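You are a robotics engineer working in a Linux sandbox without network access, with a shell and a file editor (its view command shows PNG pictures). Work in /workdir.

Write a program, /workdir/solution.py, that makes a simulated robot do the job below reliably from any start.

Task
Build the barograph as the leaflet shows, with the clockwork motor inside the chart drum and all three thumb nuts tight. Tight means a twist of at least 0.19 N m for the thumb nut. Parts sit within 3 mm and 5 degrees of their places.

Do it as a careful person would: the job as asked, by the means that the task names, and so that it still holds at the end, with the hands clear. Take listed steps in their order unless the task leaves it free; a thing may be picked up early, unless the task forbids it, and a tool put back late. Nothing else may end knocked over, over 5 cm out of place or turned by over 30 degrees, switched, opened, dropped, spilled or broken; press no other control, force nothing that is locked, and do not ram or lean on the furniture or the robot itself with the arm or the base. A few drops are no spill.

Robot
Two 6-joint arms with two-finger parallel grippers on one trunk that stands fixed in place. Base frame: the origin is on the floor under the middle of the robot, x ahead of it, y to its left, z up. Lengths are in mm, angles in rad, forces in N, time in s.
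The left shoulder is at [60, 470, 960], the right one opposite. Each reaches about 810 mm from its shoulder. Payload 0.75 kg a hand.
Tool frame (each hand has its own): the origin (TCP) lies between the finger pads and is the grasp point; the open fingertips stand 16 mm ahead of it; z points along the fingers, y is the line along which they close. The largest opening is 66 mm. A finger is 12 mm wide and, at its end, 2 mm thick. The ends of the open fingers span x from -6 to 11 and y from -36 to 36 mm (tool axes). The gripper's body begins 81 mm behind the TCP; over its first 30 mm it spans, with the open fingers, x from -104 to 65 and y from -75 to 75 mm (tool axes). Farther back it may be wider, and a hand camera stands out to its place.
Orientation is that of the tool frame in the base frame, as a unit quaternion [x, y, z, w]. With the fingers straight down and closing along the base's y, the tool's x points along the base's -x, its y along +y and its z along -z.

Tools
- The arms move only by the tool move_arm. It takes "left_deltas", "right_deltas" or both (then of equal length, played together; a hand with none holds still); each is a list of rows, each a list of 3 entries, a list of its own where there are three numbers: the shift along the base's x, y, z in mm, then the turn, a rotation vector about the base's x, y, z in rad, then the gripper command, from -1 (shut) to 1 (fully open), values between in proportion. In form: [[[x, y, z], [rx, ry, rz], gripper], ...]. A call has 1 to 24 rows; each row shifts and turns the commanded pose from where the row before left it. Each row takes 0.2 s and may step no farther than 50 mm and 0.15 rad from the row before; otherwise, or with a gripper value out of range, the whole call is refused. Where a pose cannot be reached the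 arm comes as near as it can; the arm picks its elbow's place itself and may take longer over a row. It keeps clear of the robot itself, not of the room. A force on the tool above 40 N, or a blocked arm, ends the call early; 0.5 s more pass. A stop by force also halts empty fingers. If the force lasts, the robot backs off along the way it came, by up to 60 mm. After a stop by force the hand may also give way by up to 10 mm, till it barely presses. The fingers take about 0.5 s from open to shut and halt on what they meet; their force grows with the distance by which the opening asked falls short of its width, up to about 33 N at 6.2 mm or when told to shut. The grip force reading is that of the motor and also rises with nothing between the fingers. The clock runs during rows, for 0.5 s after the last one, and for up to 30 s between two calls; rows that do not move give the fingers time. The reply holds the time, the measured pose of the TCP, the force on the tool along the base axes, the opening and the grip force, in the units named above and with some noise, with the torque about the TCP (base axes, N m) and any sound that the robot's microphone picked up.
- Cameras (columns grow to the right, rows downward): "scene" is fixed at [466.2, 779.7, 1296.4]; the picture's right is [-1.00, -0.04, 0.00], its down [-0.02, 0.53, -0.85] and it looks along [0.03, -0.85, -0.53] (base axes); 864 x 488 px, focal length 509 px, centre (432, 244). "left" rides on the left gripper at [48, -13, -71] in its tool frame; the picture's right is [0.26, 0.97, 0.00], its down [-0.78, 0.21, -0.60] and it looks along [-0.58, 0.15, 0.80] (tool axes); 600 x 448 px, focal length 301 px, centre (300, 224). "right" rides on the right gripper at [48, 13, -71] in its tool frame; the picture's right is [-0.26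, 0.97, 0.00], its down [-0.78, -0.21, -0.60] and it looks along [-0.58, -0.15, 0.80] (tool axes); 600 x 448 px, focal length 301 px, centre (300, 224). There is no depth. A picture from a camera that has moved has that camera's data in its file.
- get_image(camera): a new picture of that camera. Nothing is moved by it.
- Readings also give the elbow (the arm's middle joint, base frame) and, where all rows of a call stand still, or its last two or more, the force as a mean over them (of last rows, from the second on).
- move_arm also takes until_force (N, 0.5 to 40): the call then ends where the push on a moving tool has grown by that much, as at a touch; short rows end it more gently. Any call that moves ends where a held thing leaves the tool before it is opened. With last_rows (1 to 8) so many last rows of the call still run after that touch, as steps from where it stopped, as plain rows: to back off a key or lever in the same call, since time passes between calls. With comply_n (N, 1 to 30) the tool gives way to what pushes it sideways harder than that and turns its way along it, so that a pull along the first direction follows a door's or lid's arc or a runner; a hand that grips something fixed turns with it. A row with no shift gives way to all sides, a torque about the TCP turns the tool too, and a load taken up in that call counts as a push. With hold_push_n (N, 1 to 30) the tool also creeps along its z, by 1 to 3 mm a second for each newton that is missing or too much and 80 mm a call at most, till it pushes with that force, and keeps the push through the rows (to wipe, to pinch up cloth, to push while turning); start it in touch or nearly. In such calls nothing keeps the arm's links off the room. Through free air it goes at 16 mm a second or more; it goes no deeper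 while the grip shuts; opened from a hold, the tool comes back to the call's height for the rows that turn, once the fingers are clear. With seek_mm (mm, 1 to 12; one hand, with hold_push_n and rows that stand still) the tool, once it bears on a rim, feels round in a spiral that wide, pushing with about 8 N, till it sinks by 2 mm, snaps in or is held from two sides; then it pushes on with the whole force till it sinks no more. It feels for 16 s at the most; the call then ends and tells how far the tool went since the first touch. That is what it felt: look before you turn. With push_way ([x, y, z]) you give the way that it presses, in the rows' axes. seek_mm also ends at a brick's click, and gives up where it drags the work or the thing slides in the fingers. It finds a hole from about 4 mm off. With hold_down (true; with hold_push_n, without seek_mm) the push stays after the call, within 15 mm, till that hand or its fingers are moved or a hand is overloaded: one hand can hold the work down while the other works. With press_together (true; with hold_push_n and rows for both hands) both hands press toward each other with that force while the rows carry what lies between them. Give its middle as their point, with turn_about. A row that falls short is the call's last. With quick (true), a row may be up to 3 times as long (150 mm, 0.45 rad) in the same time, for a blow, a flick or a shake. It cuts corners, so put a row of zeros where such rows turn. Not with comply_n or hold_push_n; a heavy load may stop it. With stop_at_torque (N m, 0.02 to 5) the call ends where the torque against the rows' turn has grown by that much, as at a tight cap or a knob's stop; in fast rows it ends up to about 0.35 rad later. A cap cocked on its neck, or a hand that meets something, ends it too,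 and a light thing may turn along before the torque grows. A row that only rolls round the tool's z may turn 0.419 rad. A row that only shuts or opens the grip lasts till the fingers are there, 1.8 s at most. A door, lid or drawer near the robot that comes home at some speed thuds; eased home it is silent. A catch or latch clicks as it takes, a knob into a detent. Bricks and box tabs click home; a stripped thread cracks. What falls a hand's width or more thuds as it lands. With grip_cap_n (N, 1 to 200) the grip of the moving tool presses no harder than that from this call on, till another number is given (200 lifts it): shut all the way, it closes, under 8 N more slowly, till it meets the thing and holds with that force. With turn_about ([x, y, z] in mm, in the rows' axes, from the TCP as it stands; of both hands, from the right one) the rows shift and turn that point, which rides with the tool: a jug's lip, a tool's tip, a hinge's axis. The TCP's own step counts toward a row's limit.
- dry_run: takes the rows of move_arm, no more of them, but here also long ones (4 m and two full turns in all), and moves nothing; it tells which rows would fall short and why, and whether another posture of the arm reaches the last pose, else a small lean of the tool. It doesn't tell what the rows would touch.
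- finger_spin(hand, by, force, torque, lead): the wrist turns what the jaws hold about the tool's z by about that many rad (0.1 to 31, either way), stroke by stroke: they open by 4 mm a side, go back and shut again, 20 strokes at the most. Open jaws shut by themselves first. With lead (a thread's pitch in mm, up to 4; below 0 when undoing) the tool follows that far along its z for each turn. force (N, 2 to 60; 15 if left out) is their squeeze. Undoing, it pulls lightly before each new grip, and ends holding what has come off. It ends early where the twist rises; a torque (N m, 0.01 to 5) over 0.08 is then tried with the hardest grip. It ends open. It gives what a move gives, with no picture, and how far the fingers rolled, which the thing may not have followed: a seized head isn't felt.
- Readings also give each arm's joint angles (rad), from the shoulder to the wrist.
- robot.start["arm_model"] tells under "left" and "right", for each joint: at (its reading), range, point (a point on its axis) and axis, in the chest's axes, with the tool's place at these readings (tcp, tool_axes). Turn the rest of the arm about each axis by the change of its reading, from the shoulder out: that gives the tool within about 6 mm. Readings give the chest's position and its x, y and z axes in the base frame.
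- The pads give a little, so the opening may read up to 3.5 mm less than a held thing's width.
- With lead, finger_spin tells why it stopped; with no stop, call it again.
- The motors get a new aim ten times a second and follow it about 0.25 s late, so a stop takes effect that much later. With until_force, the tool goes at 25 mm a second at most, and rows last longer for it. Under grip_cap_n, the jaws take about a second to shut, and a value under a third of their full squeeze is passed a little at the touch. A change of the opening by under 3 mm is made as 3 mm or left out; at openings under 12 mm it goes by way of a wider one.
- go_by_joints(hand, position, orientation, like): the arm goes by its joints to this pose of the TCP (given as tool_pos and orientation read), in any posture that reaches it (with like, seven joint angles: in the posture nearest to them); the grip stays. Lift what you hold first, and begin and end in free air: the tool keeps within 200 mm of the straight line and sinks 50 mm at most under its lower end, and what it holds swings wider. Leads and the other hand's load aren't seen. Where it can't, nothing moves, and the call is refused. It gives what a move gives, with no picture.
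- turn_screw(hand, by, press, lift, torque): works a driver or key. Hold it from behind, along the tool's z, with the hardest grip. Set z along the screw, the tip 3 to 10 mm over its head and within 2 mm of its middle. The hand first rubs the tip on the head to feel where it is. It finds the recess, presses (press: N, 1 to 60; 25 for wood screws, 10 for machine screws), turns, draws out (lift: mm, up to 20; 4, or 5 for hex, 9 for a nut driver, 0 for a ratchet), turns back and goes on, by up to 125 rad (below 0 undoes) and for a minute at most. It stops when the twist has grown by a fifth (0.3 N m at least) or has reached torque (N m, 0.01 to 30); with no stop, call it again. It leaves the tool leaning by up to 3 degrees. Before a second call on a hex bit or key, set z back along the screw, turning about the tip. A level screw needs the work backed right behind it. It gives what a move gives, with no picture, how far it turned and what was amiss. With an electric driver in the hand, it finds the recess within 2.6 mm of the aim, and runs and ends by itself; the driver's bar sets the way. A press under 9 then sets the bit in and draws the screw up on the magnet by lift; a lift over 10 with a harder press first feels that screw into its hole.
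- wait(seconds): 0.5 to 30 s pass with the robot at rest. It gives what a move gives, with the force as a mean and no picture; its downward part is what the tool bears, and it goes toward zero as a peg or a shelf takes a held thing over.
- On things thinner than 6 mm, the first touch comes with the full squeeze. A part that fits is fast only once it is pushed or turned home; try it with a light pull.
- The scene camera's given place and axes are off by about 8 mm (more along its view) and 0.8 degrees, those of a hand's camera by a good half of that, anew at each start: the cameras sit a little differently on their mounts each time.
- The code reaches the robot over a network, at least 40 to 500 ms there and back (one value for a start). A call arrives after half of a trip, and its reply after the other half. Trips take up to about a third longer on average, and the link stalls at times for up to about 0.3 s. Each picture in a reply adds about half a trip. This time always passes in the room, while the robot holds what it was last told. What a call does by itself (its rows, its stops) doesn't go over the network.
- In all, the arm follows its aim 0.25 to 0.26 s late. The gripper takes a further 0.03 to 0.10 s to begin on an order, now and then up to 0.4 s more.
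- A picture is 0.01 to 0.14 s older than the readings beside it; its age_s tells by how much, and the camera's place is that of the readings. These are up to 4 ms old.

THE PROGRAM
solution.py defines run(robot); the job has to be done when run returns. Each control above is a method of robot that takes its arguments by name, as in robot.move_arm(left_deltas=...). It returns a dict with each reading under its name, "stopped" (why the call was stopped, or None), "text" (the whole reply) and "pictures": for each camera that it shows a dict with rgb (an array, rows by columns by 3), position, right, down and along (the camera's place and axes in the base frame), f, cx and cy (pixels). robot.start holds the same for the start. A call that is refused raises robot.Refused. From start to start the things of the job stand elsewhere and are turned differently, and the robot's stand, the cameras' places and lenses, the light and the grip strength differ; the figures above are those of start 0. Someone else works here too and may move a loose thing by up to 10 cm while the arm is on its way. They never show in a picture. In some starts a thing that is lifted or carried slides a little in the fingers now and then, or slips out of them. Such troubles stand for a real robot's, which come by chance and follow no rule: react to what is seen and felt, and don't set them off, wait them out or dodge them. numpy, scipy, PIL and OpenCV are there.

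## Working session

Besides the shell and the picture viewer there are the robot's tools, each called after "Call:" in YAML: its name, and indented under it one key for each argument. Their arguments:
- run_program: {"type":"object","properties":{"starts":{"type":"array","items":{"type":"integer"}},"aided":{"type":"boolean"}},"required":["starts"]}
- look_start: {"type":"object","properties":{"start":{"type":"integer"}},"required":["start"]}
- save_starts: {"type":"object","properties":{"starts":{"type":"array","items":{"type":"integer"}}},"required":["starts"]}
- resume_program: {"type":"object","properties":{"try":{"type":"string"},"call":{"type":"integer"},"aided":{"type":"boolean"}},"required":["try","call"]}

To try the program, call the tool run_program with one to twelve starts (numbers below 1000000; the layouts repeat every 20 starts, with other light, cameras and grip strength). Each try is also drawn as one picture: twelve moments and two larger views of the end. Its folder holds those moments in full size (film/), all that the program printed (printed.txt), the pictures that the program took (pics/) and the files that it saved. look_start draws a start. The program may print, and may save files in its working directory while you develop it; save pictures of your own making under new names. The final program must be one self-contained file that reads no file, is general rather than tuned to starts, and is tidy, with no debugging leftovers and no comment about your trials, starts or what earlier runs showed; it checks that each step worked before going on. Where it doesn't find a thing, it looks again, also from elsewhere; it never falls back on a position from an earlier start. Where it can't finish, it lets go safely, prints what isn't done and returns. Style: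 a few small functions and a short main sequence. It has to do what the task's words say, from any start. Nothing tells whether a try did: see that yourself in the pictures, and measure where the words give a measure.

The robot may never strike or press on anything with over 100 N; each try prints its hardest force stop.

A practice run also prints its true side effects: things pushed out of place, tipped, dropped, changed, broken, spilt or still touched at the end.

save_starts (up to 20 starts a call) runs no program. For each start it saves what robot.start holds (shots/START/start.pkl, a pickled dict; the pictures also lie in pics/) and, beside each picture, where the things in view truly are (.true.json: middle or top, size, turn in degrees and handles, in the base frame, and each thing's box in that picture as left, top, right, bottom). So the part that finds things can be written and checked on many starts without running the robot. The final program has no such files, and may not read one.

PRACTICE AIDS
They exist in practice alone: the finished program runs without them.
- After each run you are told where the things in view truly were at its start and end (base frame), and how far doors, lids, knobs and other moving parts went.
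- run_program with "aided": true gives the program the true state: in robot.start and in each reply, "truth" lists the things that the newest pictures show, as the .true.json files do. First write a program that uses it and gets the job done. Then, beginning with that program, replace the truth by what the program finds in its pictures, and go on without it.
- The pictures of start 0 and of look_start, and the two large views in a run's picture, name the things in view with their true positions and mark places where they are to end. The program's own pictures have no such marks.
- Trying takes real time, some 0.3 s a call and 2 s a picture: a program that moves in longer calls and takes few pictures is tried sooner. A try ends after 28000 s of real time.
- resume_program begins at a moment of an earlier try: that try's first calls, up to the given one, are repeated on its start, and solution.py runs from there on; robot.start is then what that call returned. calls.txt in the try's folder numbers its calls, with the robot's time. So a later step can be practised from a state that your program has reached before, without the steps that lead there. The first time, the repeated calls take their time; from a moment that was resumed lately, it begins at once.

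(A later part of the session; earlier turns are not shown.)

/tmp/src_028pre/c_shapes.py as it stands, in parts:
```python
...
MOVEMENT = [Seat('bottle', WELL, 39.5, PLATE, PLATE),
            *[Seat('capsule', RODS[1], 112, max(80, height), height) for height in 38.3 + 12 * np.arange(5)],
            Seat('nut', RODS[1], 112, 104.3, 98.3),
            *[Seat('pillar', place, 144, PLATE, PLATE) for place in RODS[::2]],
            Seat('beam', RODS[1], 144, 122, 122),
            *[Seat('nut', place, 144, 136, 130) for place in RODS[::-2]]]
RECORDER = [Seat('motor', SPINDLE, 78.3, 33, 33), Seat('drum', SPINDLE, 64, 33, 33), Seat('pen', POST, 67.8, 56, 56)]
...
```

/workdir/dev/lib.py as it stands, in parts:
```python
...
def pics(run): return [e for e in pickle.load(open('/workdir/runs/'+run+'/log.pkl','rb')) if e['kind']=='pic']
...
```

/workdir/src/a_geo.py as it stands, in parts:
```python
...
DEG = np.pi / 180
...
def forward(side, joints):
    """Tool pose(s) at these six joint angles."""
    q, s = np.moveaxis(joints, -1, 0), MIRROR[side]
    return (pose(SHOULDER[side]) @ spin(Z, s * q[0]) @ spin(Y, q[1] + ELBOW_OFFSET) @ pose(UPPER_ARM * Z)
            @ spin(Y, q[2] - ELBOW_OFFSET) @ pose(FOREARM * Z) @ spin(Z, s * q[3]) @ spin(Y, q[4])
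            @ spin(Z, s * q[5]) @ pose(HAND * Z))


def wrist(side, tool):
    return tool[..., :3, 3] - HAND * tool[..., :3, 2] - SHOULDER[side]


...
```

```bash
cd /workdir; cat > dev/t14.py <<'EOF'
from lib import *
seats=MOVEMENT+RECORDER
run,a,b=sys.argv[1],int(sys.argv[2]),int(sys.argv[3])
L=pics(run); J={e['call']:e for e in pickle.load(open('runs/%s/joints.pkl'%run,'rb'))}
for i in range(a,min(b,len(L))):
    e=L[i]
    if 'part' not in e: continue
    s=seats[e['done']]; now=inv(e['plinth'])@e['part_pose']; j=J[e['call']-1]
    T=forward(j['side'],j['joints']); W=forward(j['side'],j['want'])
    if now[2,3]-s.entry<8: print(i,e['part'],(now[:3,3]-(*s.place,s.entry)).round(1),'tilt',(now[:2,2]/DEG).round(1),'err',(T-W)[:3,3].round(1),''.join('+' if r else '-' for r in j['rising']),j['who'][1],'F',np.round(j['F']),'str %.0f'%norm(wrist(j['side'],T)))
    else: print(i)
EOF
python3 dev/t14.py 028_start11 40 175 | sed 's/  */ /g; s/\[ /[/g' | awk 'NF==1{if(!p)print "--";p=1;next}{p=0;print}' | tail -92
```

```text
40 bottle [0.2 -1.1 -6.7] tilt [-0.2 1.2] err [-0.8 -1.3 -0.6] -+++-- shift F [-0. -0. 2.] str 457
41 bottle [0.3 -0.8 -8. ] tilt [-0.2 0.9] err [-0.7 -1.1 2.5] -+++-- shift F [-2. -1. 8.] str 457
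--
49 capsule [-0.9 0.5 1.5] tilt [-0.2 -0.2] err [-1.7 1. -4.9] ++--++ shift F [-11. 17. 0.] str 576
50 capsule [-0.3 -0.6 2.6] tilt [-0.3 -0.1] err [-1.9 0.6 -3.6] ++--++ creep F [-11. 18. -1.] str 577
51 capsule [0.5 -1.6 -0.2] tilt [-0.2 0.3] err [-1.1 -0.2 -1. ] ++++-- shift F [2. -3. 5.] str 577
--
56 capsule [-0.6 1.6 -0.1] tilt [-0.2 -0.2] err [0.4 0.4 -3.1] ++--++ shift F [-11. 16. -0.] str 576
57 capsule [-0.3 0.9 -0.8] tilt [-0.4 0.1] err [0.4 -0.3 -0.5] ++++-- shift F [2. -1. 4.] str 576
--
61 capsule [1.3 -0.8 5.5] tilt [0.6 -0.3] err [0.7 1. -5.1] -+-++- creep F [-14. 17. -1.] str 584
62 capsule [0.6 -1.3 4. ] tilt [0.4 -0.3] err [1. 0.8 -3.1] -+-++- creep F [-6. 7. 2.] str 584
63 capsule [0.6 -1.2 3. ] tilt [0.1 -0.5] err [1.1 0.7 -2.3] -+-++- creep F [-7. 10. 1.] str 584
64 capsule [0.1 0. -5.4] tilt [0.1 -0.6] err [0.8 2. -4.2] -+++-- shift F [4. -5. 3.] str 581
65 capsule [0.4 -0.2 -7.9] tilt [0.1 -0.7] err [1.1 1.8 -4. ] -+++-- shift F [0. -1. 3.] str 581
66 capsule [0.3 -0.2 -33.4] tilt [0.1 -0.6] err [1.1 1.7 -4.2] -+++-- shift F [2. -2. 4.] str 580
--
74 capsule [0.6 0.2 7.2] tilt [-0.1 0.1] err [-0.3 0.7 -3.1] ++++-- creep F [3. -2. 3.] str 580
75 capsule [0.3 0.2 2.6] tilt [-0.1 -0. ] err [0.1 1. -2.6] ++++-- creep F [2. -4. 4.] str 579
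76 capsule [-0.4 0.2 -5. ] tilt [-0.1 0.1] err [-1. 1.1 -4.3] ++++-- shift F [4. -4. 3.] str 578
77 capsule [-0.7 0.4 -11.5] tilt [0.2 -0.4] err [-1.4 1.6 -7.7] ++++-- shift F [-8. 11. 2.] str 578
78 capsule [0.3 -0.1 -29.4] tilt [-0.2 0.3] err [-0.3 1.2 -3.5] ++++-- shift F [4. -4. 4.] str 576
79 capsule [-0.4 -0.2 -37.4] tilt [-0.2 0.1] err [-0.8 1.3 -4.3] ++++-- shift F [-2. 3. 2.] str 575
--
87 capsule [-1. 0.9 -0.5] tilt [0.6 -0.3] err [-2. 1.4 -7.5] ++++-- creep F [-11. 15. 1.] str 580
88 capsule [0.7 -0.1 0.8] tilt [0.1 -0. ] err [-1.4 1.2 -7.5] ++++-- creep F [3. -4. 3.] str 580
89 capsule [-0.6 0.1 -3. ] tilt [0.1 0. ] err [-2.1 1.6 -10.7] ++++-- creep F [0. -1. 1.] str 579
90 capsule [-0.6 0.1 -3. ] tilt [0.1 0. ] err [-2. 1.5 -10.1] ++++-- shift F [-1. 1. 1.] str 579
91 capsule [-0.6 -0.4 -2.4] tilt [0. 0.2] err [-1.9 1.2 -4.7] ++++-- shift F [4. -4. 2.] str 579
--
95 capsule [0.9 2.2 6.4] tilt [0.4 0.3] err [0.8 2.6 -3.9] -+++-- creep F [4. -4. 3.] str 581
96 capsule [-0.3 2.1 0.5] tilt [0.2 -0.1] err [0.9 3.6 -5.3] -+++-- creep F [-12. 14. 2.] str 581
97 capsule [-0.9 1.4 0.1] tilt [0.1 0.1] err [0.2 3.9 -6.9] -+++-- creep F [-12. 16. 1.] str 581
98 capsule [-1.7 -0.4 1.5] tilt [0.2 0.7] err [-1.2 2.7 -6.2] -+++-- creep F [-1. 1. 3.] str 580
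99 capsule [-0.3 -1.2 -0. ] tilt [-0.1 1. ] err [0.1 1.8 -3. ] -+++-- shift F [3. -5. 4.] str 580
--
103 capsule [1.6 0.5 6.5] tilt [0.9 -0.6] err [1.6 2.8 -2.7] -+--++ creep F [-14. 17. 0.] str 588
104 capsule [-0.6 -2.4 2.5] tilt [0.3 -0.3] err [0.9 1.3 -2.5] +-++-- shift F [11. -14. -2.] str 587
105 capsule [-0. -0.4 0.3] tilt [-0.2 0. ] err [0.6 2.1 -4.3] +-++-- creep F [16. -20. -3.] str 582
106 capsule [-0. -1.1 -0.5] tilt [-0.4 -0.1] err [0.4 1.3 -1.1] ++++-- shift F [-2. 5. 7.] str 582
--
110 capsule [0.8 1.1 3.8] tilt [0.4 -0.5] err [-0. 2.6 -4.6] -+-++- creep F [-12. 15. 2.] str 587
111 capsule [0.1 -1.6 3.1] tilt [0.3 -0.2] err [0.1 1.4 -4.1] -+-++- creep F [-14. 17. 0.] str 588
112 capsule [-0.2 -0.5 0.5] tilt [0.3 -0.1] err [-0. 0.9 -5.8] -+-++- creep F [6. -6. 2.] str 587
113 capsule [-0.2 0.4 -5.1] tilt [0.1 -0.2] err [-0.2 2. -7.2] -+++-- shift F [6. -8. 2.] str 586
114 capsule [-0.2 0.5 -5.3] tilt [0. -0.2] err [-0.2 1.9 -4.6] -+++-- shift F [-2. 2. 3.] str 586
115 capsule [0.2 0.3 -32.4] tilt [-0. -0.1] err [0.4 1.6 -3.5] -+++-- shift F [-0. -0. 4.] str 584
--
123 capsule [-0.3 -0.5 7.4] tilt [-0. 0.2] err [-1. -0.5 -2.2] ++++-- creep F [3. -4. 4.] str 580
124 capsule [-0.6 -0.2 1. ] tilt [0.1 -0. ] err [-2.1 -0.7 -3.4] ++++-- creep F [2. -4. 3.] str 579
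125 capsule [-0.2 0.1 -3.9] tilt [0.1 0. ] err [-1.5 -0.4 -3.9] ++++-- shift F [2. -4. 2.] str 578
126 capsule [0. -0.2 -7.3] tilt [0.2 0. ] err [-1.3 -0.2 -3.1] ++++-- shift F [2. -4. 3.] str 577
127 capsule [0. 0.5 -31.4] tilt [0.1 0.3] err [-1.1 -0.1 -1.3] ++++-- shift F [2. -4. 3.] str 575
--
135 capsule [-0.4 2.4 0.8] tilt [0.3 -0.6] err [-0.4 1.7 -1.7] ++--++ shift F [-12. 17. 1.] str 579
136 capsule [0. -0.1 0.3] tilt [0.3 -0.4] err [-0.4 1.7 -3.5] ++--++ creep F [-13. 18. -0.] str 580
137 capsule [0.3 -0.8 -1. ] tilt [0.6 -1.4] err [0. 0.7 -1.1] ++++-- shift F [5. -5. 7.] str 580
--
141 capsule [1. 0.4 4.8] tilt [0.1 0.3] err [1.3 0.7 -2.7] ++---+ shift F [-5. 6. 2.] str 574
142 capsule [-0.1 0.3 2.7] tilt [-0.2 -0.3] err [1.2 -0.3 -0.8] ++---+ creep F [-7. 11. 0.] str 575
143 capsule [-0.2 1.3 -0. ] tilt [0.3 -0.8] err [1.1 0.2 -3. ] ++---+ creep F [-11. 16. 0.] str 575
144 capsule [-1.1 0.5 -0.1] tilt [0.2 -0.6] err [0.4 -0.4 0.1] ++++-- shift F [1. -1. 4.] str 575
--
148 capsule [2. 0.1 4.3] tilt [0.3 -0.2] err [0.6 1.5 -4.3] -+++-- creep F [-1. 1. 2.] str 576
149 capsule [0.1 -1.3 1. ] tilt [0.3 0.3] err [0.6 0.8 -5.5] -+++-- creep F [3. -6. 3.] str 576
150 capsule [0.3 -1.2 -0.6] tilt [0.6 -0.2] err [0.9 1. -2.4] -+++-- shift F [3. -5. 7.] str 575
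--
154 capsule [1.1 0.5 6.2] tilt [-0.2 1.1] err [0.6 0.2 -3.6] --++-- creep F [12. -16. -2.] str 571
155 capsule [-0.9 -0.2 2.8] tilt [-0.1 0. ] err [-0.4 0.4 -3.5] ++--++ shift F [-11. 16. 1.] str 573
156 capsule [-0.8 0.2 1.8] tilt [-0. -0.3] err [-1.1 0.5 -3.5] ++--++ creep F [-9. 13. 1.] str 573
157 capsule [-0.4 -0.5 1.9] tilt [-0. -0.2] err [-1.6 -0.1 -3.7] ++--++ creep F [-12. 16. 0.] str 573
158 capsule [0.7 -1.1 -0.4] tilt [-0.1 -0.2] err [-0.5 -0.5 -0.9] ++++-- shift F [-1. 2. 4.] str 573
--
161 capsule [0.2 3.5 7.9] tilt [0.4 -0.7] err [-0.3 0.4 -3.7] +-++-- shift F [13. -18. -2.] str 571
162 capsule [0.7 2.6 5.3] tilt [0.1 0. ] err [0.4 0.4 -4. ] +-++-- creep F [12. -17. -3.] str 570
163 capsule [0.6 1.9 3. ] tilt [-0.1 0.4] err [1.3 0.9 -2.9] +-++-- creep F [12. -16. -2.] str 568
164 capsule [-0.8 1.9 0.8] tilt [-0.1 0.4] err [1.1 1.1 -4.6] +-++-- creep F [13. -16. -3.] str 567
165 capsule [-0.5 1.2 0.2] tilt [-1. 1.7] err [1.2 0. -1.2] ++++-- shift F [5. -6. 4.] str 567
--
169 capsule [0.8 -1.6 6. ] tilt [0.2 -0.2] err [0.8 1. -3.1] ++++-- creep F [2. -3. 4.] str 575
170 capsule [-0.1 -2.6 2.1] tilt [0. 0.] err [0.2 0.1 -3.2] ++++-- creep F [-0. -1. 2.] str 573
171 capsule [-0.3 0.2 -2.6] tilt [1.8 -4.9] err [-0.3 1.3 -6.2] ++++-- creep F [4. -5. 2.] str 571
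172 capsule [1. -0.6 2.9] tilt [-0.1 0. ] err [0.7 1.8 -5.6] --++-- shift F [12. -16. -4.] str 558
173 capsule [1.7 -1.3 1.1] tilt [-0.5 0.2] err [1.4 1.1 -0.9] -+++-- shift F [3. -1. 6.] str 558
--
```

```bash
cd /workdir; wc src/*.py; cat src/a_geo.py src/b_vis.py
```

```text
   87   382  3061 src/a_geo.py
  181  1474 10748 src/b_vis.py
   71   625  4369 src/c_shapes.py
  171   991  8365 src/d_arm.py
   69   401  3367 src/e_cal.py
   83   571  4166 src/f_find.py
   65   473  3435 src/f_plan.py
  359  2180 18078 src/g_work.py
   11    35   367 src/z_run.py
 1097  7132 55956 total
from collections import namedtuple
from contextlib import suppress

import cv2
import numpy as np
from numpy.linalg import inv, norm
from scipy.optimize import least_squares, nnls
from scipy.spatial import ConvexHull
from scipy.spatial.transform import Rotation

X, Y, Z = np.eye(3)
DEG = np.pi / 180


# ---------------------------------------------------------------- poses (4 x 4, mm)

def pose(place=(0, 0, 0), turn=(0, 0, 0)):
    """Pose(s) from a place and a rotation vector."""
    place, turn = np.broadcast_arrays(np.asarray(place, float), np.asarray(turn, float))
    out = np.zeros(place.shape[:-1] + (4, 4))
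    out[..., :3, :3] = Rotation.from_rotvec(turn.reshape(-1, 3).copy()).as_matrix().reshape(place.shape + (3,))
    out[..., :3, 3], out[..., 3, 3] = place, 1
    return out


def spin(axis, angle):
    return pose(turn=np.multiply.outer(angle, axis))


def from_six(six):
    return pose(six[..., :3], six[..., 3:])


def to_six(frame):
    return np.concatenate([frame[..., :3, 3], Rotation.from_matrix(frame[..., :3, :3]).as_rotvec()], -1)


def carry(frame, points):
    return np.asarray(points) @ np.swapaxes(frame[..., :3, :3], -1, -2) + frame[..., None, :3, 3]


def upright(frame):
    return pose(frame[:3, 3], yaw(frame) * Z)


def yaw(frame):
    return np.arctan2(frame[1, 0], frame[0, 0])


def doubt(*sigmas):
    return np.diag(np.square(sigmas))


def tool_pose(place, heading, lean):
    """Fingers down, then leaning forward by `lean` toward the compass `heading`; they close level."""
    return pose(place, heading * Z) @ spin(Y, np.pi - lean)


# ---------------------------------------------------------------- the arms' geometry

UPPER_ARM, FOREARM, HAND, ELBOW_OFFSET = 305.9, 300.0, 199.7, 0.1974
SHOULDER = {'left': np.array([60, 470, 960.]), 'right': np.array([60, -470, 960.])}
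MIRROR = {'left': -1, 'right': 1}


def forward(side, joints):
    """Tool pose(s) at these six joint angles."""
    q, s = np.moveaxis(joints, -1, 0), MIRROR[side]
    return (pose(SHOULDER[side]) @ spin(Z, s * q[0]) @ spin(Y, q[1] + ELBOW_OFFSET) @ pose(UPPER_ARM * Z)
            @ spin(Y, q[2] - ELBOW_OFFSET) @ pose(FOREARM * Z) @ spin(Z, s * q[3]) @ spin(Y, q[4])
            @ spin(Z, s * q[5]) @ pose(HAND * Z))


def wrist(side, tool):
    return tool[..., :3, 3] - HAND * tool[..., :3, 2] - SHOULDER[side]


def backward(side, tool):
    """Joint angles (elbow up) for tool pose(s)."""
    w, s = wrist(side, tool), MIRROR[side]
    bend = np.arccos(np.clip(((w * w).sum(-1) - UPPER_ARM**2 - FOREARM**2) / (2 * UPPER_ARM * FOREARM), -1, 1))
    waist = np.arctan2(w[..., 1], w[..., 0])
    rise = (np.arctan2(norm(w[..., :2], axis=-1), w[..., 2])
            - np.arctan2(FOREARM * np.sin(bend), UPPER_ARM + FOREARM * np.cos(bend)))
    m = np.moveaxis(inv(spin(Z, waist) @ spin(Y, rise + bend)) @ tool, (-2, -1), (0, 1))
    return np.stack([s * waist, rise - ELBOW_OFFSET, bend + ELBOW_OFFSET, s * np.arctan2(m[1, 2], m[0, 2]),
                     np.arccos(m[2, 2].clip(-1, 1)), s * np.arctan2(m[2, 1], -m[2, 0])], -1)

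# ---------------------------------------------------------------- shapes made of convex solids

ANY, ON_RED, RED, DARK = range(4)   # an outline shows as any change, or as this relative change of colour
TINTS = np.array([[0, 0, 0], [-3, 3, 0], [3, -3, 0], [-.6, -.6, -.6]], 'f4')


class Solid:
    """A convex body: corners, face planes, and points along its edges with the faces that meet there."""

    def __init__(self, corners, tint=ANY, show='all'):
        hull = ConvexHull(corners)
        self.corners, self.planes = hull.points, np.unique(hull.equations.round(4), axis=0)
        self.tint, self.show = tint, show
        face, corner = np.nonzero(hull.neighbors > np.arange(len(hull.neighbors))[:, None])
        one, two = hull.equations[face, :3], hull.equations[hull.neighbors[face, corner], :3]
        a, b = (hull.points[hull.simplices[face, (corner + k) % 3]] for k in (1, 2))
        kind = np.where(abs(a - b)[:, 2] > 0.01, 'side', np.where(a[:, 2] > hull.points[:, 2].mean(), 'top', 'foot'))
        count = np.ceil(norm(a - b, axis=1) / 4).astype(int)
        count *= ((one * two).sum(1) < 0.9999) & np.array([show == 'all' or k in show for k in kind])
        i = np.repeat(np.arange(len(count)), count)
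        along = (np.arange(len(i)) - np.repeat(np.cumsum(count) - count, count) + 0.5) / count[i]
        self.edges = np.c_[a[i] + along[:, None] * (b - a)[i], one[i], two[i],
                           norm(a - b, axis=1)[i] / count[i], np.full(len(i), tint)]

    def moved(self, frame):
        return Solid(carry(frame, self.corners), self.tint, self.show)


def rod(radius, z0, z1, at=(0, 0), top_radius=None, **looks):
    a = np.linspace(0, 2 * np.pi, 24 + 4 * int(radius / 5), endpoint=False)
    return Solid(np.vstack([np.c_[at[0] + r * np.cos(a), at[1] + r * np.sin(a), z + 0 * a]
                            for r, z in ((radius, z0), (top_radius or radius, z1))]), **looks)


def block(half_x, half_y, z0, z1, at=(0, 0), rounding=0, **looks):
    corner = np.unique(rounding * (1 - np.array([X, Y, Z, *(1 - np.eye(3)) / 2**0.5])), axis=0)
    return Solid([(at[0] + x * (half_x - a), at[1] + y * (half_y - b), z)
                  for x in (-1, 1) for y in (-1, 1) for a, b, c in corner for z in (z0 + c, z1 - c)], **looks)


def outline(shape, eye):
    """The edge points of a shape that are seen from `eye`: place, direction, length, tint."""
    e = np.vstack([s.edges for s in shape])
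    one, two = (((eye - e[:, :3]) * e[:, k:k + 3]).sum(1) > 0 for k in (3, 6))
    crease = ((e[:, 3:6] * e[:, 6:9]).sum(1) < 0.8) & (e[:, 10] < ON_RED)
    way = np.cross(e[:, 3:6], e[:, 6:9]) * np.where(one, 1, -1)[:, None]
    e = np.c_[e[:, :3], way / norm(way, axis=1, keepdims=True), e[:, 9:]][(one != two) | (one & crease)]
    for s in shape:
        at_point = e[:, :3] @ s.planes[:, :3].T + s.planes[:, 3] + 0.1
        slope = s.planes[:, :3] @ eye + s.planes[:, 3] + 0.1 - at_point
        crossing = -at_point / np.where(abs(slope) < 1e-9, 1e-9, slope)
        e = e[np.where(slope < 0, crossing, 0).max(1).clip(0) >= np.where(slope >= 0, crossing, 1).min(1)]
    return e


# ---------------------------------------------------------------- fitting a shape to a picture

COS, SIN = (f(np.arange(16, dtype='f4') * np.pi / 8) for f in (np.cos, np.sin))


def contrast(change, tint):
    grey = change.mean(-1, keepdims=True)
    return np.where(tint.any(-1), (change * tint).sum(-1).clip(0), norm(2 * change - grey, axis=-1))


class View:
    """A picture as colour gradients, with a mask of what the fingers and their load leave free."""

    def __init__(self, picture):
        self.rgb, self.focal = picture['rgb'], float(picture['f'])
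        self.middle = float(picture['cx']) - 0.5, float(picture['cy']) - 0.5
        smooth, self.level = (cv2.GaussianBlur(self.rgb.astype('f4') + 20, (0, 0), blur) for blur in (0.9, 2))
        self.slopes = [cv2.Sobel(smooth, -1, dx, 1 - dx, scale=1 / 8) for dx in (1, 0)]
        self.free = np.pad(np.ones(np.array(self.rgb.shape[:2]) - 6, 'f4'), 3)
        self.fields = {}

    def pixels(self, points):
        return points[..., :2] / points[..., 2:].clip(3) * self.focal + self.middle

    def cover(self, solids, frame, margin):
        for s in solids:
            hull = cv2.convexHull(self.pixels(carry(frame, s.corners)).round().astype('i4'))
            cv2.fillConvexPoly(self.free, hull, 0)
            cv2.polylines(self.free, [hull], True, 0, 2 * margin)
        self.fields = {}

    def project(self, edges, frame):
        """Pixel, inward normal and weight of each edge point, for pose(s) in the camera's frame."""
        rows = np.moveaxis(frame[..., :3, :], -2, 0).astype(edges.dtype)
        (x, y, z), (dx, dy, dz) = rows[..., :3] @ edges[:, :3].T + rows[..., 3:], rows[..., :3] @ edges[:, 3:6].T
        z = z.clip(3)
        x, y = x / z, y / z
        nx, ny = dy - y * dz, x * dz - dx
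        size = np.sqrt(nx * nx + ny * ny) + 1e-9
        return (np.moveaxis([x * self.focal + self.middle[0], y * self.focal + self.middle[1]], 0, -1),
                np.moveaxis([nx / size, ny / size], 0, -1), (size / z * edges[:, 6] * (self.focal / 4)).clip(0, 1))

    def edge_strength(self, tint):
        """How much edge lies at each pixel, from 0 to 1, for 16 directions."""
        across, down = (slope.reshape(-1, 3).T / self.level.reshape(-1, 3).T for slope in self.slopes)
        if tint == ANY:
            a, d = (2 * slope - slope.mean(0) for slope in (across, down))
            e = np.sqrt(abs(np.c_[COS**2, 2 * COS * SIN, SIN**2] @ [(a * a).sum(0), (a * d).sum(0), (d * d).sum(0)]))
        else:
            e = (np.c_[COS, SIN] @ [TINTS[tint] @ across, TINTS[tint] @ down]).clip(0)
        e = [(e[k] - 1.5 * np.maximum(e[k - 4], e[k - 12])).clip(0)**2 for k in range(16)]
        return [(one / (one + 0.06**2)).reshape(self.free.shape) * self.free for one in e]

    def field(self, tint, blur):
        """How much more edge than usual lies near each pixel (or coarser cell), for 16 directions."""
        if (tint, 0) not in self.fields:
            self.fields[tint, 0] = self.edge_strength(tint)
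        if (tint, blur) not in self.fields:
            cell = (blur + 1) // 2
            free, *planes = (cv2.resize(plane, None, None, 1 / cell, 1 / cell, cv2.INTER_AREA)
                             for plane in [self.free * blur**0.5] + self.fields[tint, 0])
            near = (cv2.GaussianBlur(plane, (0, 0), blur / cell) for plane in planes)
            self.fields[tint, blur] = np.array([(n - cv2.blur(n, (8 * blur // cell + 1,) * 2)) * free for n in near])
        return self.fields[tint, blur]

    def score(self, edges, frames, blur):
        """For each pose: the edge found along the outline, and the length of outline in sight."""
        found, seen, cell = np.zeros(len(frames)), np.zeros(len(frames)), (blur + 1) // 2
        for tint in np.unique(edges[:, 7]):
            at, normal, weight = self.project(edges[edges[:, 7] == tint].astype('f4'), frames)
            col, row = ((at[..., k] + 0.5).clip(0, self.free.shape[1 - k] - 4).astype('i4') for k in (0, 1))
            way = (cv2.phase(normal[..., 0], normal[..., 1]) * (8 / np.pi) + 0.5).astype('i4') & 15
            weight *= self.free[row, col]
            found += (self.field(int(tint), blur)[way, row // cell, col // cell] * weight).sum(1)
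            seen += weight.sum(1)
        return found, seen

    def search(self, shape, frame, basis, seed=0):
        """The likeliest offset, in units of `basis`, found by sampling ever closer round the best guesses."""
        rng, edges = np.random.default_rng(seed), outline(shape, inv(frame)[:3, 3])
        share = min(1, 200 / len(edges))
        edges = edges[rng.random(len(edges)) < share]
        guesses = rng.normal(size=(4000, len(basis)))
        for blur in (8, 8, 4, 4, 2, 2, 1):
            merit = self.score(edges, frame @ from_six(guesses @ basis), blur)[0] - 0.2 * share * (guesses**2).sum(1)
            best = guesses[np.argsort(-merit)[:40]]
            steps = rng.multivariate_normal(0 * best[0], 0.4 * np.cov(best.T) + 1e-5 * np.eye(len(basis)), 1200)
            guesses = np.vstack([best, best[rng.integers(40, size=1200)] + steps * rng.uniform(.2, 1, (1200, 1))])
        return best[0]

    def nearest_edges(self, at, normal, tints, reach):
        """For each point: how far along its normal the best edge lies, how clear it is, and if it is in sight."""
        steps = np.arange(-reach, reach + 0.1, 0.5)
        change = 0
        for side in (-1.5, 0, 1.5):
            p = (at[:, None] + steps[:, None] * normal[:, None] + side * normal[:, None, ::-1] * [1, -1]).astype('f4')
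            change += sum(cv2.remap(self.slopes[k], p, None, cv2.INTER_LINEAR) * normal[:, None, k:k + 1] for k in (0, 1))
        free = cv2.remap(self.free, p, None, cv2.INTER_NEAREST).min(1)
        level = cv2.remap(self.level, p, None, cv2.INTER_LINEAR, borderMode=cv2.BORDER_REPLICATE).mean(1, keepdims=True)
        g = contrast(change / level / 3, TINTS[tints.astype(int), None])
        a, b, c = g[:, :-2], g[:, 1:-1], g[:, 2:]
        clear = b**2 / (b**2 + 0.04**2) * ((b > a) & (b >= c))
        offset = steps[1:-1] + (0.25 * (a - c) / np.minimum(a - 2 * b + c, -1e-6)).clip(-1, 1)
        pick = np.arange(len(at)), np.argmax(clear * np.exp(-(steps[1:-1] / reach)**2), 1)
        return offset[pick], clear[pick], free

    def fit(self, shape, frame, spread, wide=False, seed=0):
        """Fits a shape's pose in the camera's frame, given a guess and its covariance (in the shape's axes).
        Returns the pose, its covariance and the share of the visible outline that lies on edges."""
        basis = np.linalg.cholesky(spread + 1e-12 * np.eye(6)).T
        x = self.search(shape, frame, basis, seed) if wide else np.zeros(6)
        for reach in (3, 3, 2, 2, 2) if wide else (6, 5, 4, 3, 3, 2, 2):
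            now = frame @ from_six(x @ basis)
            edges = outline(shape, inv(now)[:3, 3])
            at, normal, weight = self.project(edges, now)
            offset, clear, free = self.nearest_edges(at, normal, edges[:, 7], reach)
            nudged = self.project(edges, frame @ from_six((x + 1e-3 * np.eye(6)) @ basis))[0]
            slope, step = ((nudged - at) * normal).sum(-1).T / 1e-3, np.zeros(6)
            for _ in range(6):
                trust = weight * free * clear / (1 + ((offset - slope @ step) / (0.4 * reach))**2)**2
                firmness = slope.T @ (slope * trust[:, None]) + np.eye(6)
                step = np.linalg.solve(firmness, slope.T @ (trust * offset) - x)
            x = x + step
        return frame @ from_six(x @ basis), basis.T @ inv(firmness) @ basis, trust.sum() / ((weight * free).sum() + 8)
```

```bash
cd /workdir; cat src/c_shapes.py src/d_arm.py
```

```text
# ---------------------------------------------------------------- the kit (origins: middle of the underside)

RODS = [(20, y) for y in (33, -25, -83)]
SPINDLE, WELL, POST = (3, 103), (45, -128), (-45, -105)
PLATE = 30
PLINTH = [block(78, 159.9, 5, 27.1, rounding=5, tint=RED), block(66.5, 148, 29.1, 29.3, tint=ON_RED),
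          rod(13.8, PLATE, 38.3, RODS[1], 9.9), rod(35.9, PLATE, 33, SPINDLE, tint=DARK),
          rod(3.9, 33, 78.3, SPINDLE, show='top side'), rod(16.2, PLATE, 39.5, WELL),
          rod(8.3, PLATE, 56.2, POST), block(4.05, 4.05, 56, 67.8, POST)]
for place, height in zip(RODS, (144, 112, 144)):
    PLINTH += [rod(2.95, PLATE, height - 2, place, show='side'), rod(2.95, height - 2, height, place, 2, show='top side')]
PLINTH += [rod(3, PLATE, 30.4, place, show='top') for place in ((-58, -140), (-58, 140), (58, 140))]


def bore(radius, z, at=(0, 0), tint=DARK):
    return rod(radius, z, z + 0.1, at, tint=tint, show='top')


class Part:
    """A thing's shape, the width and the height at which it is gripped, and where it was last seen."""

    def __init__(self, name, shape, width=0, grip=0, long=False):
        self.name, self.shape, self.width, self.grip, self.long = name, shape, width, grip, long
        self.height = max(s.corners[:, 2].max() for s in shape)
        self.pose = None


def kit():
    """The loose parts, the easiest to recognise first."""
    lying = pose(21 * Z, -np.pi / 2 * X)
    return [Part('drum', [rod(32.9, 0, 78, show=''), rod(33.15, 6, 72), rod(32.9, 78, 80, top_radius=30.9),
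                          rod(10.8, 80, 96.6)], 21, 88),
            Part('motor', [rod(28.9, 0.4, 31.4), rod(21.4, 31, 33, show='top'), rod(10.7, 33, 48), bore(4.2, 48)], 21, 42),
            Part('beam', [block(10.9, 71.9, 0, 8, tint=DARK), *[bore(3.35, 8, (0, y), ANY) for y in (58, -58)]], 22, 3, True),
            Part('bottle', [rod(11.9, 0.8, 28.1), rod(11.9, 28.1, 34, top_radius=7.2, show='side'),
                            rod(7.4, 34, 45, show='side foot'), rod(7.4, 45, 46, top_radius=6.4, show='top side')], 24, 22),
            *[Part('pillar', [rod(8.9, 0, 92), bore(3.3, 92)], 18, 72) for _ in range(2)],
            *[Part('nut', [rod(7.5, 0, 4, show='side foot'), rod(12.8, 4, 13.9), bore(3.3, 13.9, tint=ANY)], 26, 9) for _ in range(3)],
            *[Part('capsule', [rod(26, 1.5, 10.5), bore(3.5, 11.7)], 52, 6) for _ in range(5)],
            Part('pen', [block(8.1, 8, 0, 26)] + [s.moved(lying) for s in (
                rod(1.45, 8, 210), rod(1.7, -23, -8), rod(8.9, -41, -23), rod(7.9, -42, -41, top_radius=8.9))], 16, 14, True)]


# Where a part goes on the plinth; heights of its underside: when it enters, when it is let go, and in the end.
Seat = namedtuple('Seat', 'part place entry release height')
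MOVEMENT = [Seat('bottle', WELL, 39.5, PLATE, PLATE),
            *[Seat('capsule', RODS[1], 112, max(80, height), height) for height in 38.3 + 12 * np.arange(5)],
            Seat('nut', RODS[1], 112, 104.3, 98.3),
            *[Seat('pillar', place, 144, PLATE, PLATE) for place in RODS[::2]],
            Seat('beam', RODS[1], 144, 122, 122),
            *[Seat('nut', place, 144, 136, 130) for place in RODS[::-2]]]
RECORDER = [Seat('motor', SPINDLE, 78.3, 33, 33), Seat('drum', SPINDLE, 64, 33, 33), Seat('pen', POST, 67.8, 56, 56)]
SPARE = Seat('any', (-40, 20), PLATE, PLATE, PLATE)     # a free spot on the plate that both arms reach


def fingers(opening, whole=False):
    """Both fingers in the tool's frame: their straight ends, or all that the hand's camera sees of them."""
    cuts = [[(-0.64, 9.2, 0, 1.9, 16.3), (-18.1, 19.9, 4.7, 23.6, -35)]]
    if whole:
        cuts += [[(-18.1, 19.9, 4.7, 23.6, -35), (-27, 33, 2, 50, -50), (-27, 33, 2, 50, -60)]]
    return [Solid([(x, side * (y + opening / 2), z) for x0, x1, y0, y1, z in piece for x in (x0, x1) for y in (y0, y1)],
                  DARK, 'top side') for piece in cuts for side in (1, -1)]


def hand(opening):
    """The room that the gripper takes up, in the tool's frame."""
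    cuts = (-6, 11, 3, 16.3), (-33, 30, 42, -81)
    return [Solid([(x, side * (y + opening / 2), z) for x0, x1, y1, z in cuts for x in (x0, x1) for y in (0, y1)])
            for side in (1, -1)] + [block(38, 75, -200, -81), block(84.5, 36, -200, -81, (-19.5, 0)),
                                    block(16, 30, -81, -68, (49, 0))]


# ---------------------------------------------------------------- one arm

OPEN, REACH = 66, 592
TABLE = 740
CLEAR = TABLE + 160     # a height above all that stands on the table
LAG = np.array([[2, 44, 13, 2, 5, 2], [-2, 4, -1, -2, -3, -2]]) / 1000   # joint minus command: falling, rising


class Trouble(Exception):
    """A step did not work."""


class Arm:
    """An arm commanded joint by joint, so that each joint's friction can be allowed for."""

    def __init__(self, robot, side):
        self.robot, self.side = robot, side
        self.offsets, self.mount, self.given_mount = np.zeros(6), None, None
        self.opening, self.held, self.stand, self.rising = OPEN, None, None, np.ones(6, bool)
        self.note(robot.start)

    def note(self, reply):
        self.reply, self.width = reply, reply[self.side + '_grip_width']
        self.read = pose(reply[self.side + '_tool_pos'], Rotation.from_quat(reply[self.side + '_orientation']).as_rotvec())
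        self.joints = backward(self.side, self.read) + self.offsets
        self.tool = forward(self.side, self.joints)

    def command(self, joints, lag):
        """The reading to ask for, so that the joints come to rest where they are wanted."""
        return joints - self.offsets - lag * [1, norm(wrist(self.side, forward(self.side, joints))[:2]) / 490, 1, 1, 1, 1]

    def relax(self):
        """Stays where it is without pushing. Stops and opening under load alter the command; this sets it anew."""
        self.want = self.peak = self.joints
        self.aim = self.command(self.joints, LAG.mean(0))
        tool = within_reach(self.side, forward(self.side, self.aim), REACH + 11)
        self.aim = backward(self.side, tool)
        self.note(self.robot.go_by_joints(hand=self.side, position=tool[:3, 3].tolist(),
                                          orientation=Rotation.from_matrix(tool[:3, :3]).as_quat().tolist(),
                                          like=list(self.reply[self.side + '_joint angles'])))

    def rows(self, path):
        """Rows that take the joints along a path."""
        rows, grip = [], 2 * self.opening / OPEN - 1
        for self.want in path:
            self.peak = np.where(self.rising == (self.want > self.peak), self.want, self.peak)
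            turns = abs(self.want - self.peak) > 0.0015
            self.rising, self.peak = self.rising ^ turns, np.where(turns, self.want, self.peak)
            aim = self.command(self.want, np.where(self.rising, LAG[1], LAG[0]))
            old, new = forward(self.side, np.array([self.aim, aim]))
            shift, turn = (new - old)[:3, 3], to_six(new @ inv(old))[3:]
            count = int(max(norm(shift) / 48, norm(turn) / 0.145)) + 1
            rows += [[(shift / count).tolist(), (turn / count).tolist(), grip]] * count
            self.aim = aim
        return rows

    def follow(self, tools, rest=1):
        path = list(backward(self.side, np.array(tools)))
        drive({self: self.rows(path + path[-1:] * rest)})

    def go(self, goal, pace=45):
        """Moves straight through free air, at most `pace` mm a row and easing out, to near a pose."""
        for _ in range(2):
            self.want = self.peak = self.joints
            shift, turn = (goal - self.tool)[:3, 3], to_six(goal @ inv(self.tool))[3:]
            count = int(1.5 * max(norm(shift), 300 * norm(turn)) / pace) + 1
            self.follow([pose(self.tool[:3, 3] + t * shift, t * turn) @ pose(turn=to_six(self.tool)[3:])
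                         for t in np.sin(np.arange(1, count + 1) / count * np.pi / 2)])
            if norm((self.tool - goal)[:3, 3]) < 20:
                return
            self.relax()
        raise Trouble(f'the {self.side} arm does not get to {goal[:3, 3].round()}')

    def travel(self, goal):
        """Up, across above everything, and to a pose."""
        height = CLEAR + (20 if self.held is None else norm(self.held[:3, 3]))
        for tool in (self.tool, goal):
            tool = within_reach(self.side, pose(max(0, height - tool[2, 3]) * Z) @ tool)
            if norm(tool - self.tool) > 12:
                self.go(tool, 35)
        if norm(goal - tool) > 1 or norm((goal - self.tool)[:3, :3]) > 0.1:
            self.go(goal, 20)

    def park(self):
        goal = tool_pose((330, -MIRROR[self.side] * 400, 1000), 0, 10 * DEG)
        if norm(goal - self.tool) > 40:
            self.travel(goal)

    def shift(self, by, pace=3, turn=0 * Z, about=0 * Z):
        """Shifts and turns the last command, so that joints that keep their way follow closely."""
        tool, count = forward(self.side, self.want), int(max(norm(by), 150 * norm(turn)) / pace) + 1
        self.follow([pose(about + t * by, t * turn) @ pose(-about) @ tool for t in np.arange(1, count + 1) / count])

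    def creep(self, by, pace, turn, about, slack):
        """Like shift, but uses the slack (mm and rad, by axis) so that no joint has to turn back."""
        start, way = self.want, np.where(self.rising, 1, -1)
        nudged = forward(self.side, start + 1e-5 * np.diag(way)) @ inv(forward(self.side, start))
        steps, misfit = nnls((to_six(pose(-about) @ nudged @ pose(about)) / 1e-5 / slack).T, np.r_[by, turn] / slack)
        if misfit > 2.5:
            return self.shift(by, pace, turn, about)
        count = int(norm(by) / pace) + 1
        self.follow(forward(self.side, start + np.outer(np.arange(1, count + 1) / count, way * steps)))

    def set_opening(self, opening):
        self.opening = float(min(opening, OPEN))
        drive({self: [[[0, 0, 0], [0, 0, 0], 2 * self.opening / OPEN - 1]]})

    def grip(self, width):
        self.set_opening(0)
        if not -4.5 < self.width - width < 2.5:
            raise Trouble(f'the {self.side} hand closed to {self.width:.0f} mm instead of {width} mm')

    def let_go(self, opening):
        self.relax()
        self.held = None
        self.set_opening(opening)
        self.relax()

    def look(self, masked=True):
        """A picture, with the camera's pose, the tool's pose and the joints as read."""
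        picture = self.robot.get_image(camera=self.side)['pictures'][self.side]
        given = pose(picture['position'], Rotation.from_matrix(
            np.transpose([picture[k] for k in ('right', 'down', 'along')])).as_rotvec())
        if self.mount is None:
            self.mount = self.given_mount = inv(self.read) @ given
        view = View(picture)
        view.read = backward(self.side, given @ inv(self.given_mount))
        view.tool = forward(self.side, view.read + self.offsets)
        view.camera = view.tool @ self.mount
        if masked:
            self.hide_fingers(view)
        return view

    def hide_fingers(self, view):
        view.cover(fingers(self.width, whole=True), inv(self.mount), 3)

    def look_at(self, target, heading, lean, distance, roll=0, masked=True):
        """A picture with a point between the open fingertips, from `distance` or as near as the arm reaches."""
        mirror = MIRROR[self.side] * DEG
        tool = tool_pose((0, 0, 0), mirror * heading, lean * DEG) @ spin(Z, mirror * roll)
        eye = (self.mount if self.mount is not None else pose((48, 0, -71)))[:3, 3]
        ray = tool[:3, :3] @ ((8, 0, 16) - eye)
        tool[:3, 3] = target - tool[:3, :3] @ eye - distance * ray / norm(ray)
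        tool[2, 3] = max(tool[2, 3], CLEAR + 20)
        self.opening = OPEN
        self.travel(within_reach(self.side, tool, REACH - 7))
        self.follow([forward(self.side, self.want)], rest=0)
        return self.look(masked)


def within_reach(side, tool, reach=REACH):
    """The pose, drawn in toward the shoulder as far as the arm needs."""
    w = wrist(side, tool)
    return pose(-w * [1, 1, 0] * max(0, 1 - np.sqrt(reach**2 - w[2]**2) / norm(w[:2]))) @ tool


def drive(rows):
    """Plays the rows of one arm, or of both together."""
    count = max(map(len, rows.values()))
    for first in range(0, count, 24):
        robot = next(iter(rows)).robot
        reply = robot.move_arm(**{arm.side + '_deltas': (own + [[[0, 0, 0], [0, 0, 0], own[-1][2]]] * count)
                                  [first:min(first + 24, count)] for arm, own in rows.items()})
        for arm in rows:
            arm.note(reply)
        if reply['stopped']:
            for arm in rows:
                arm.relax()
            raise Trouble(reply['stopped'])
```

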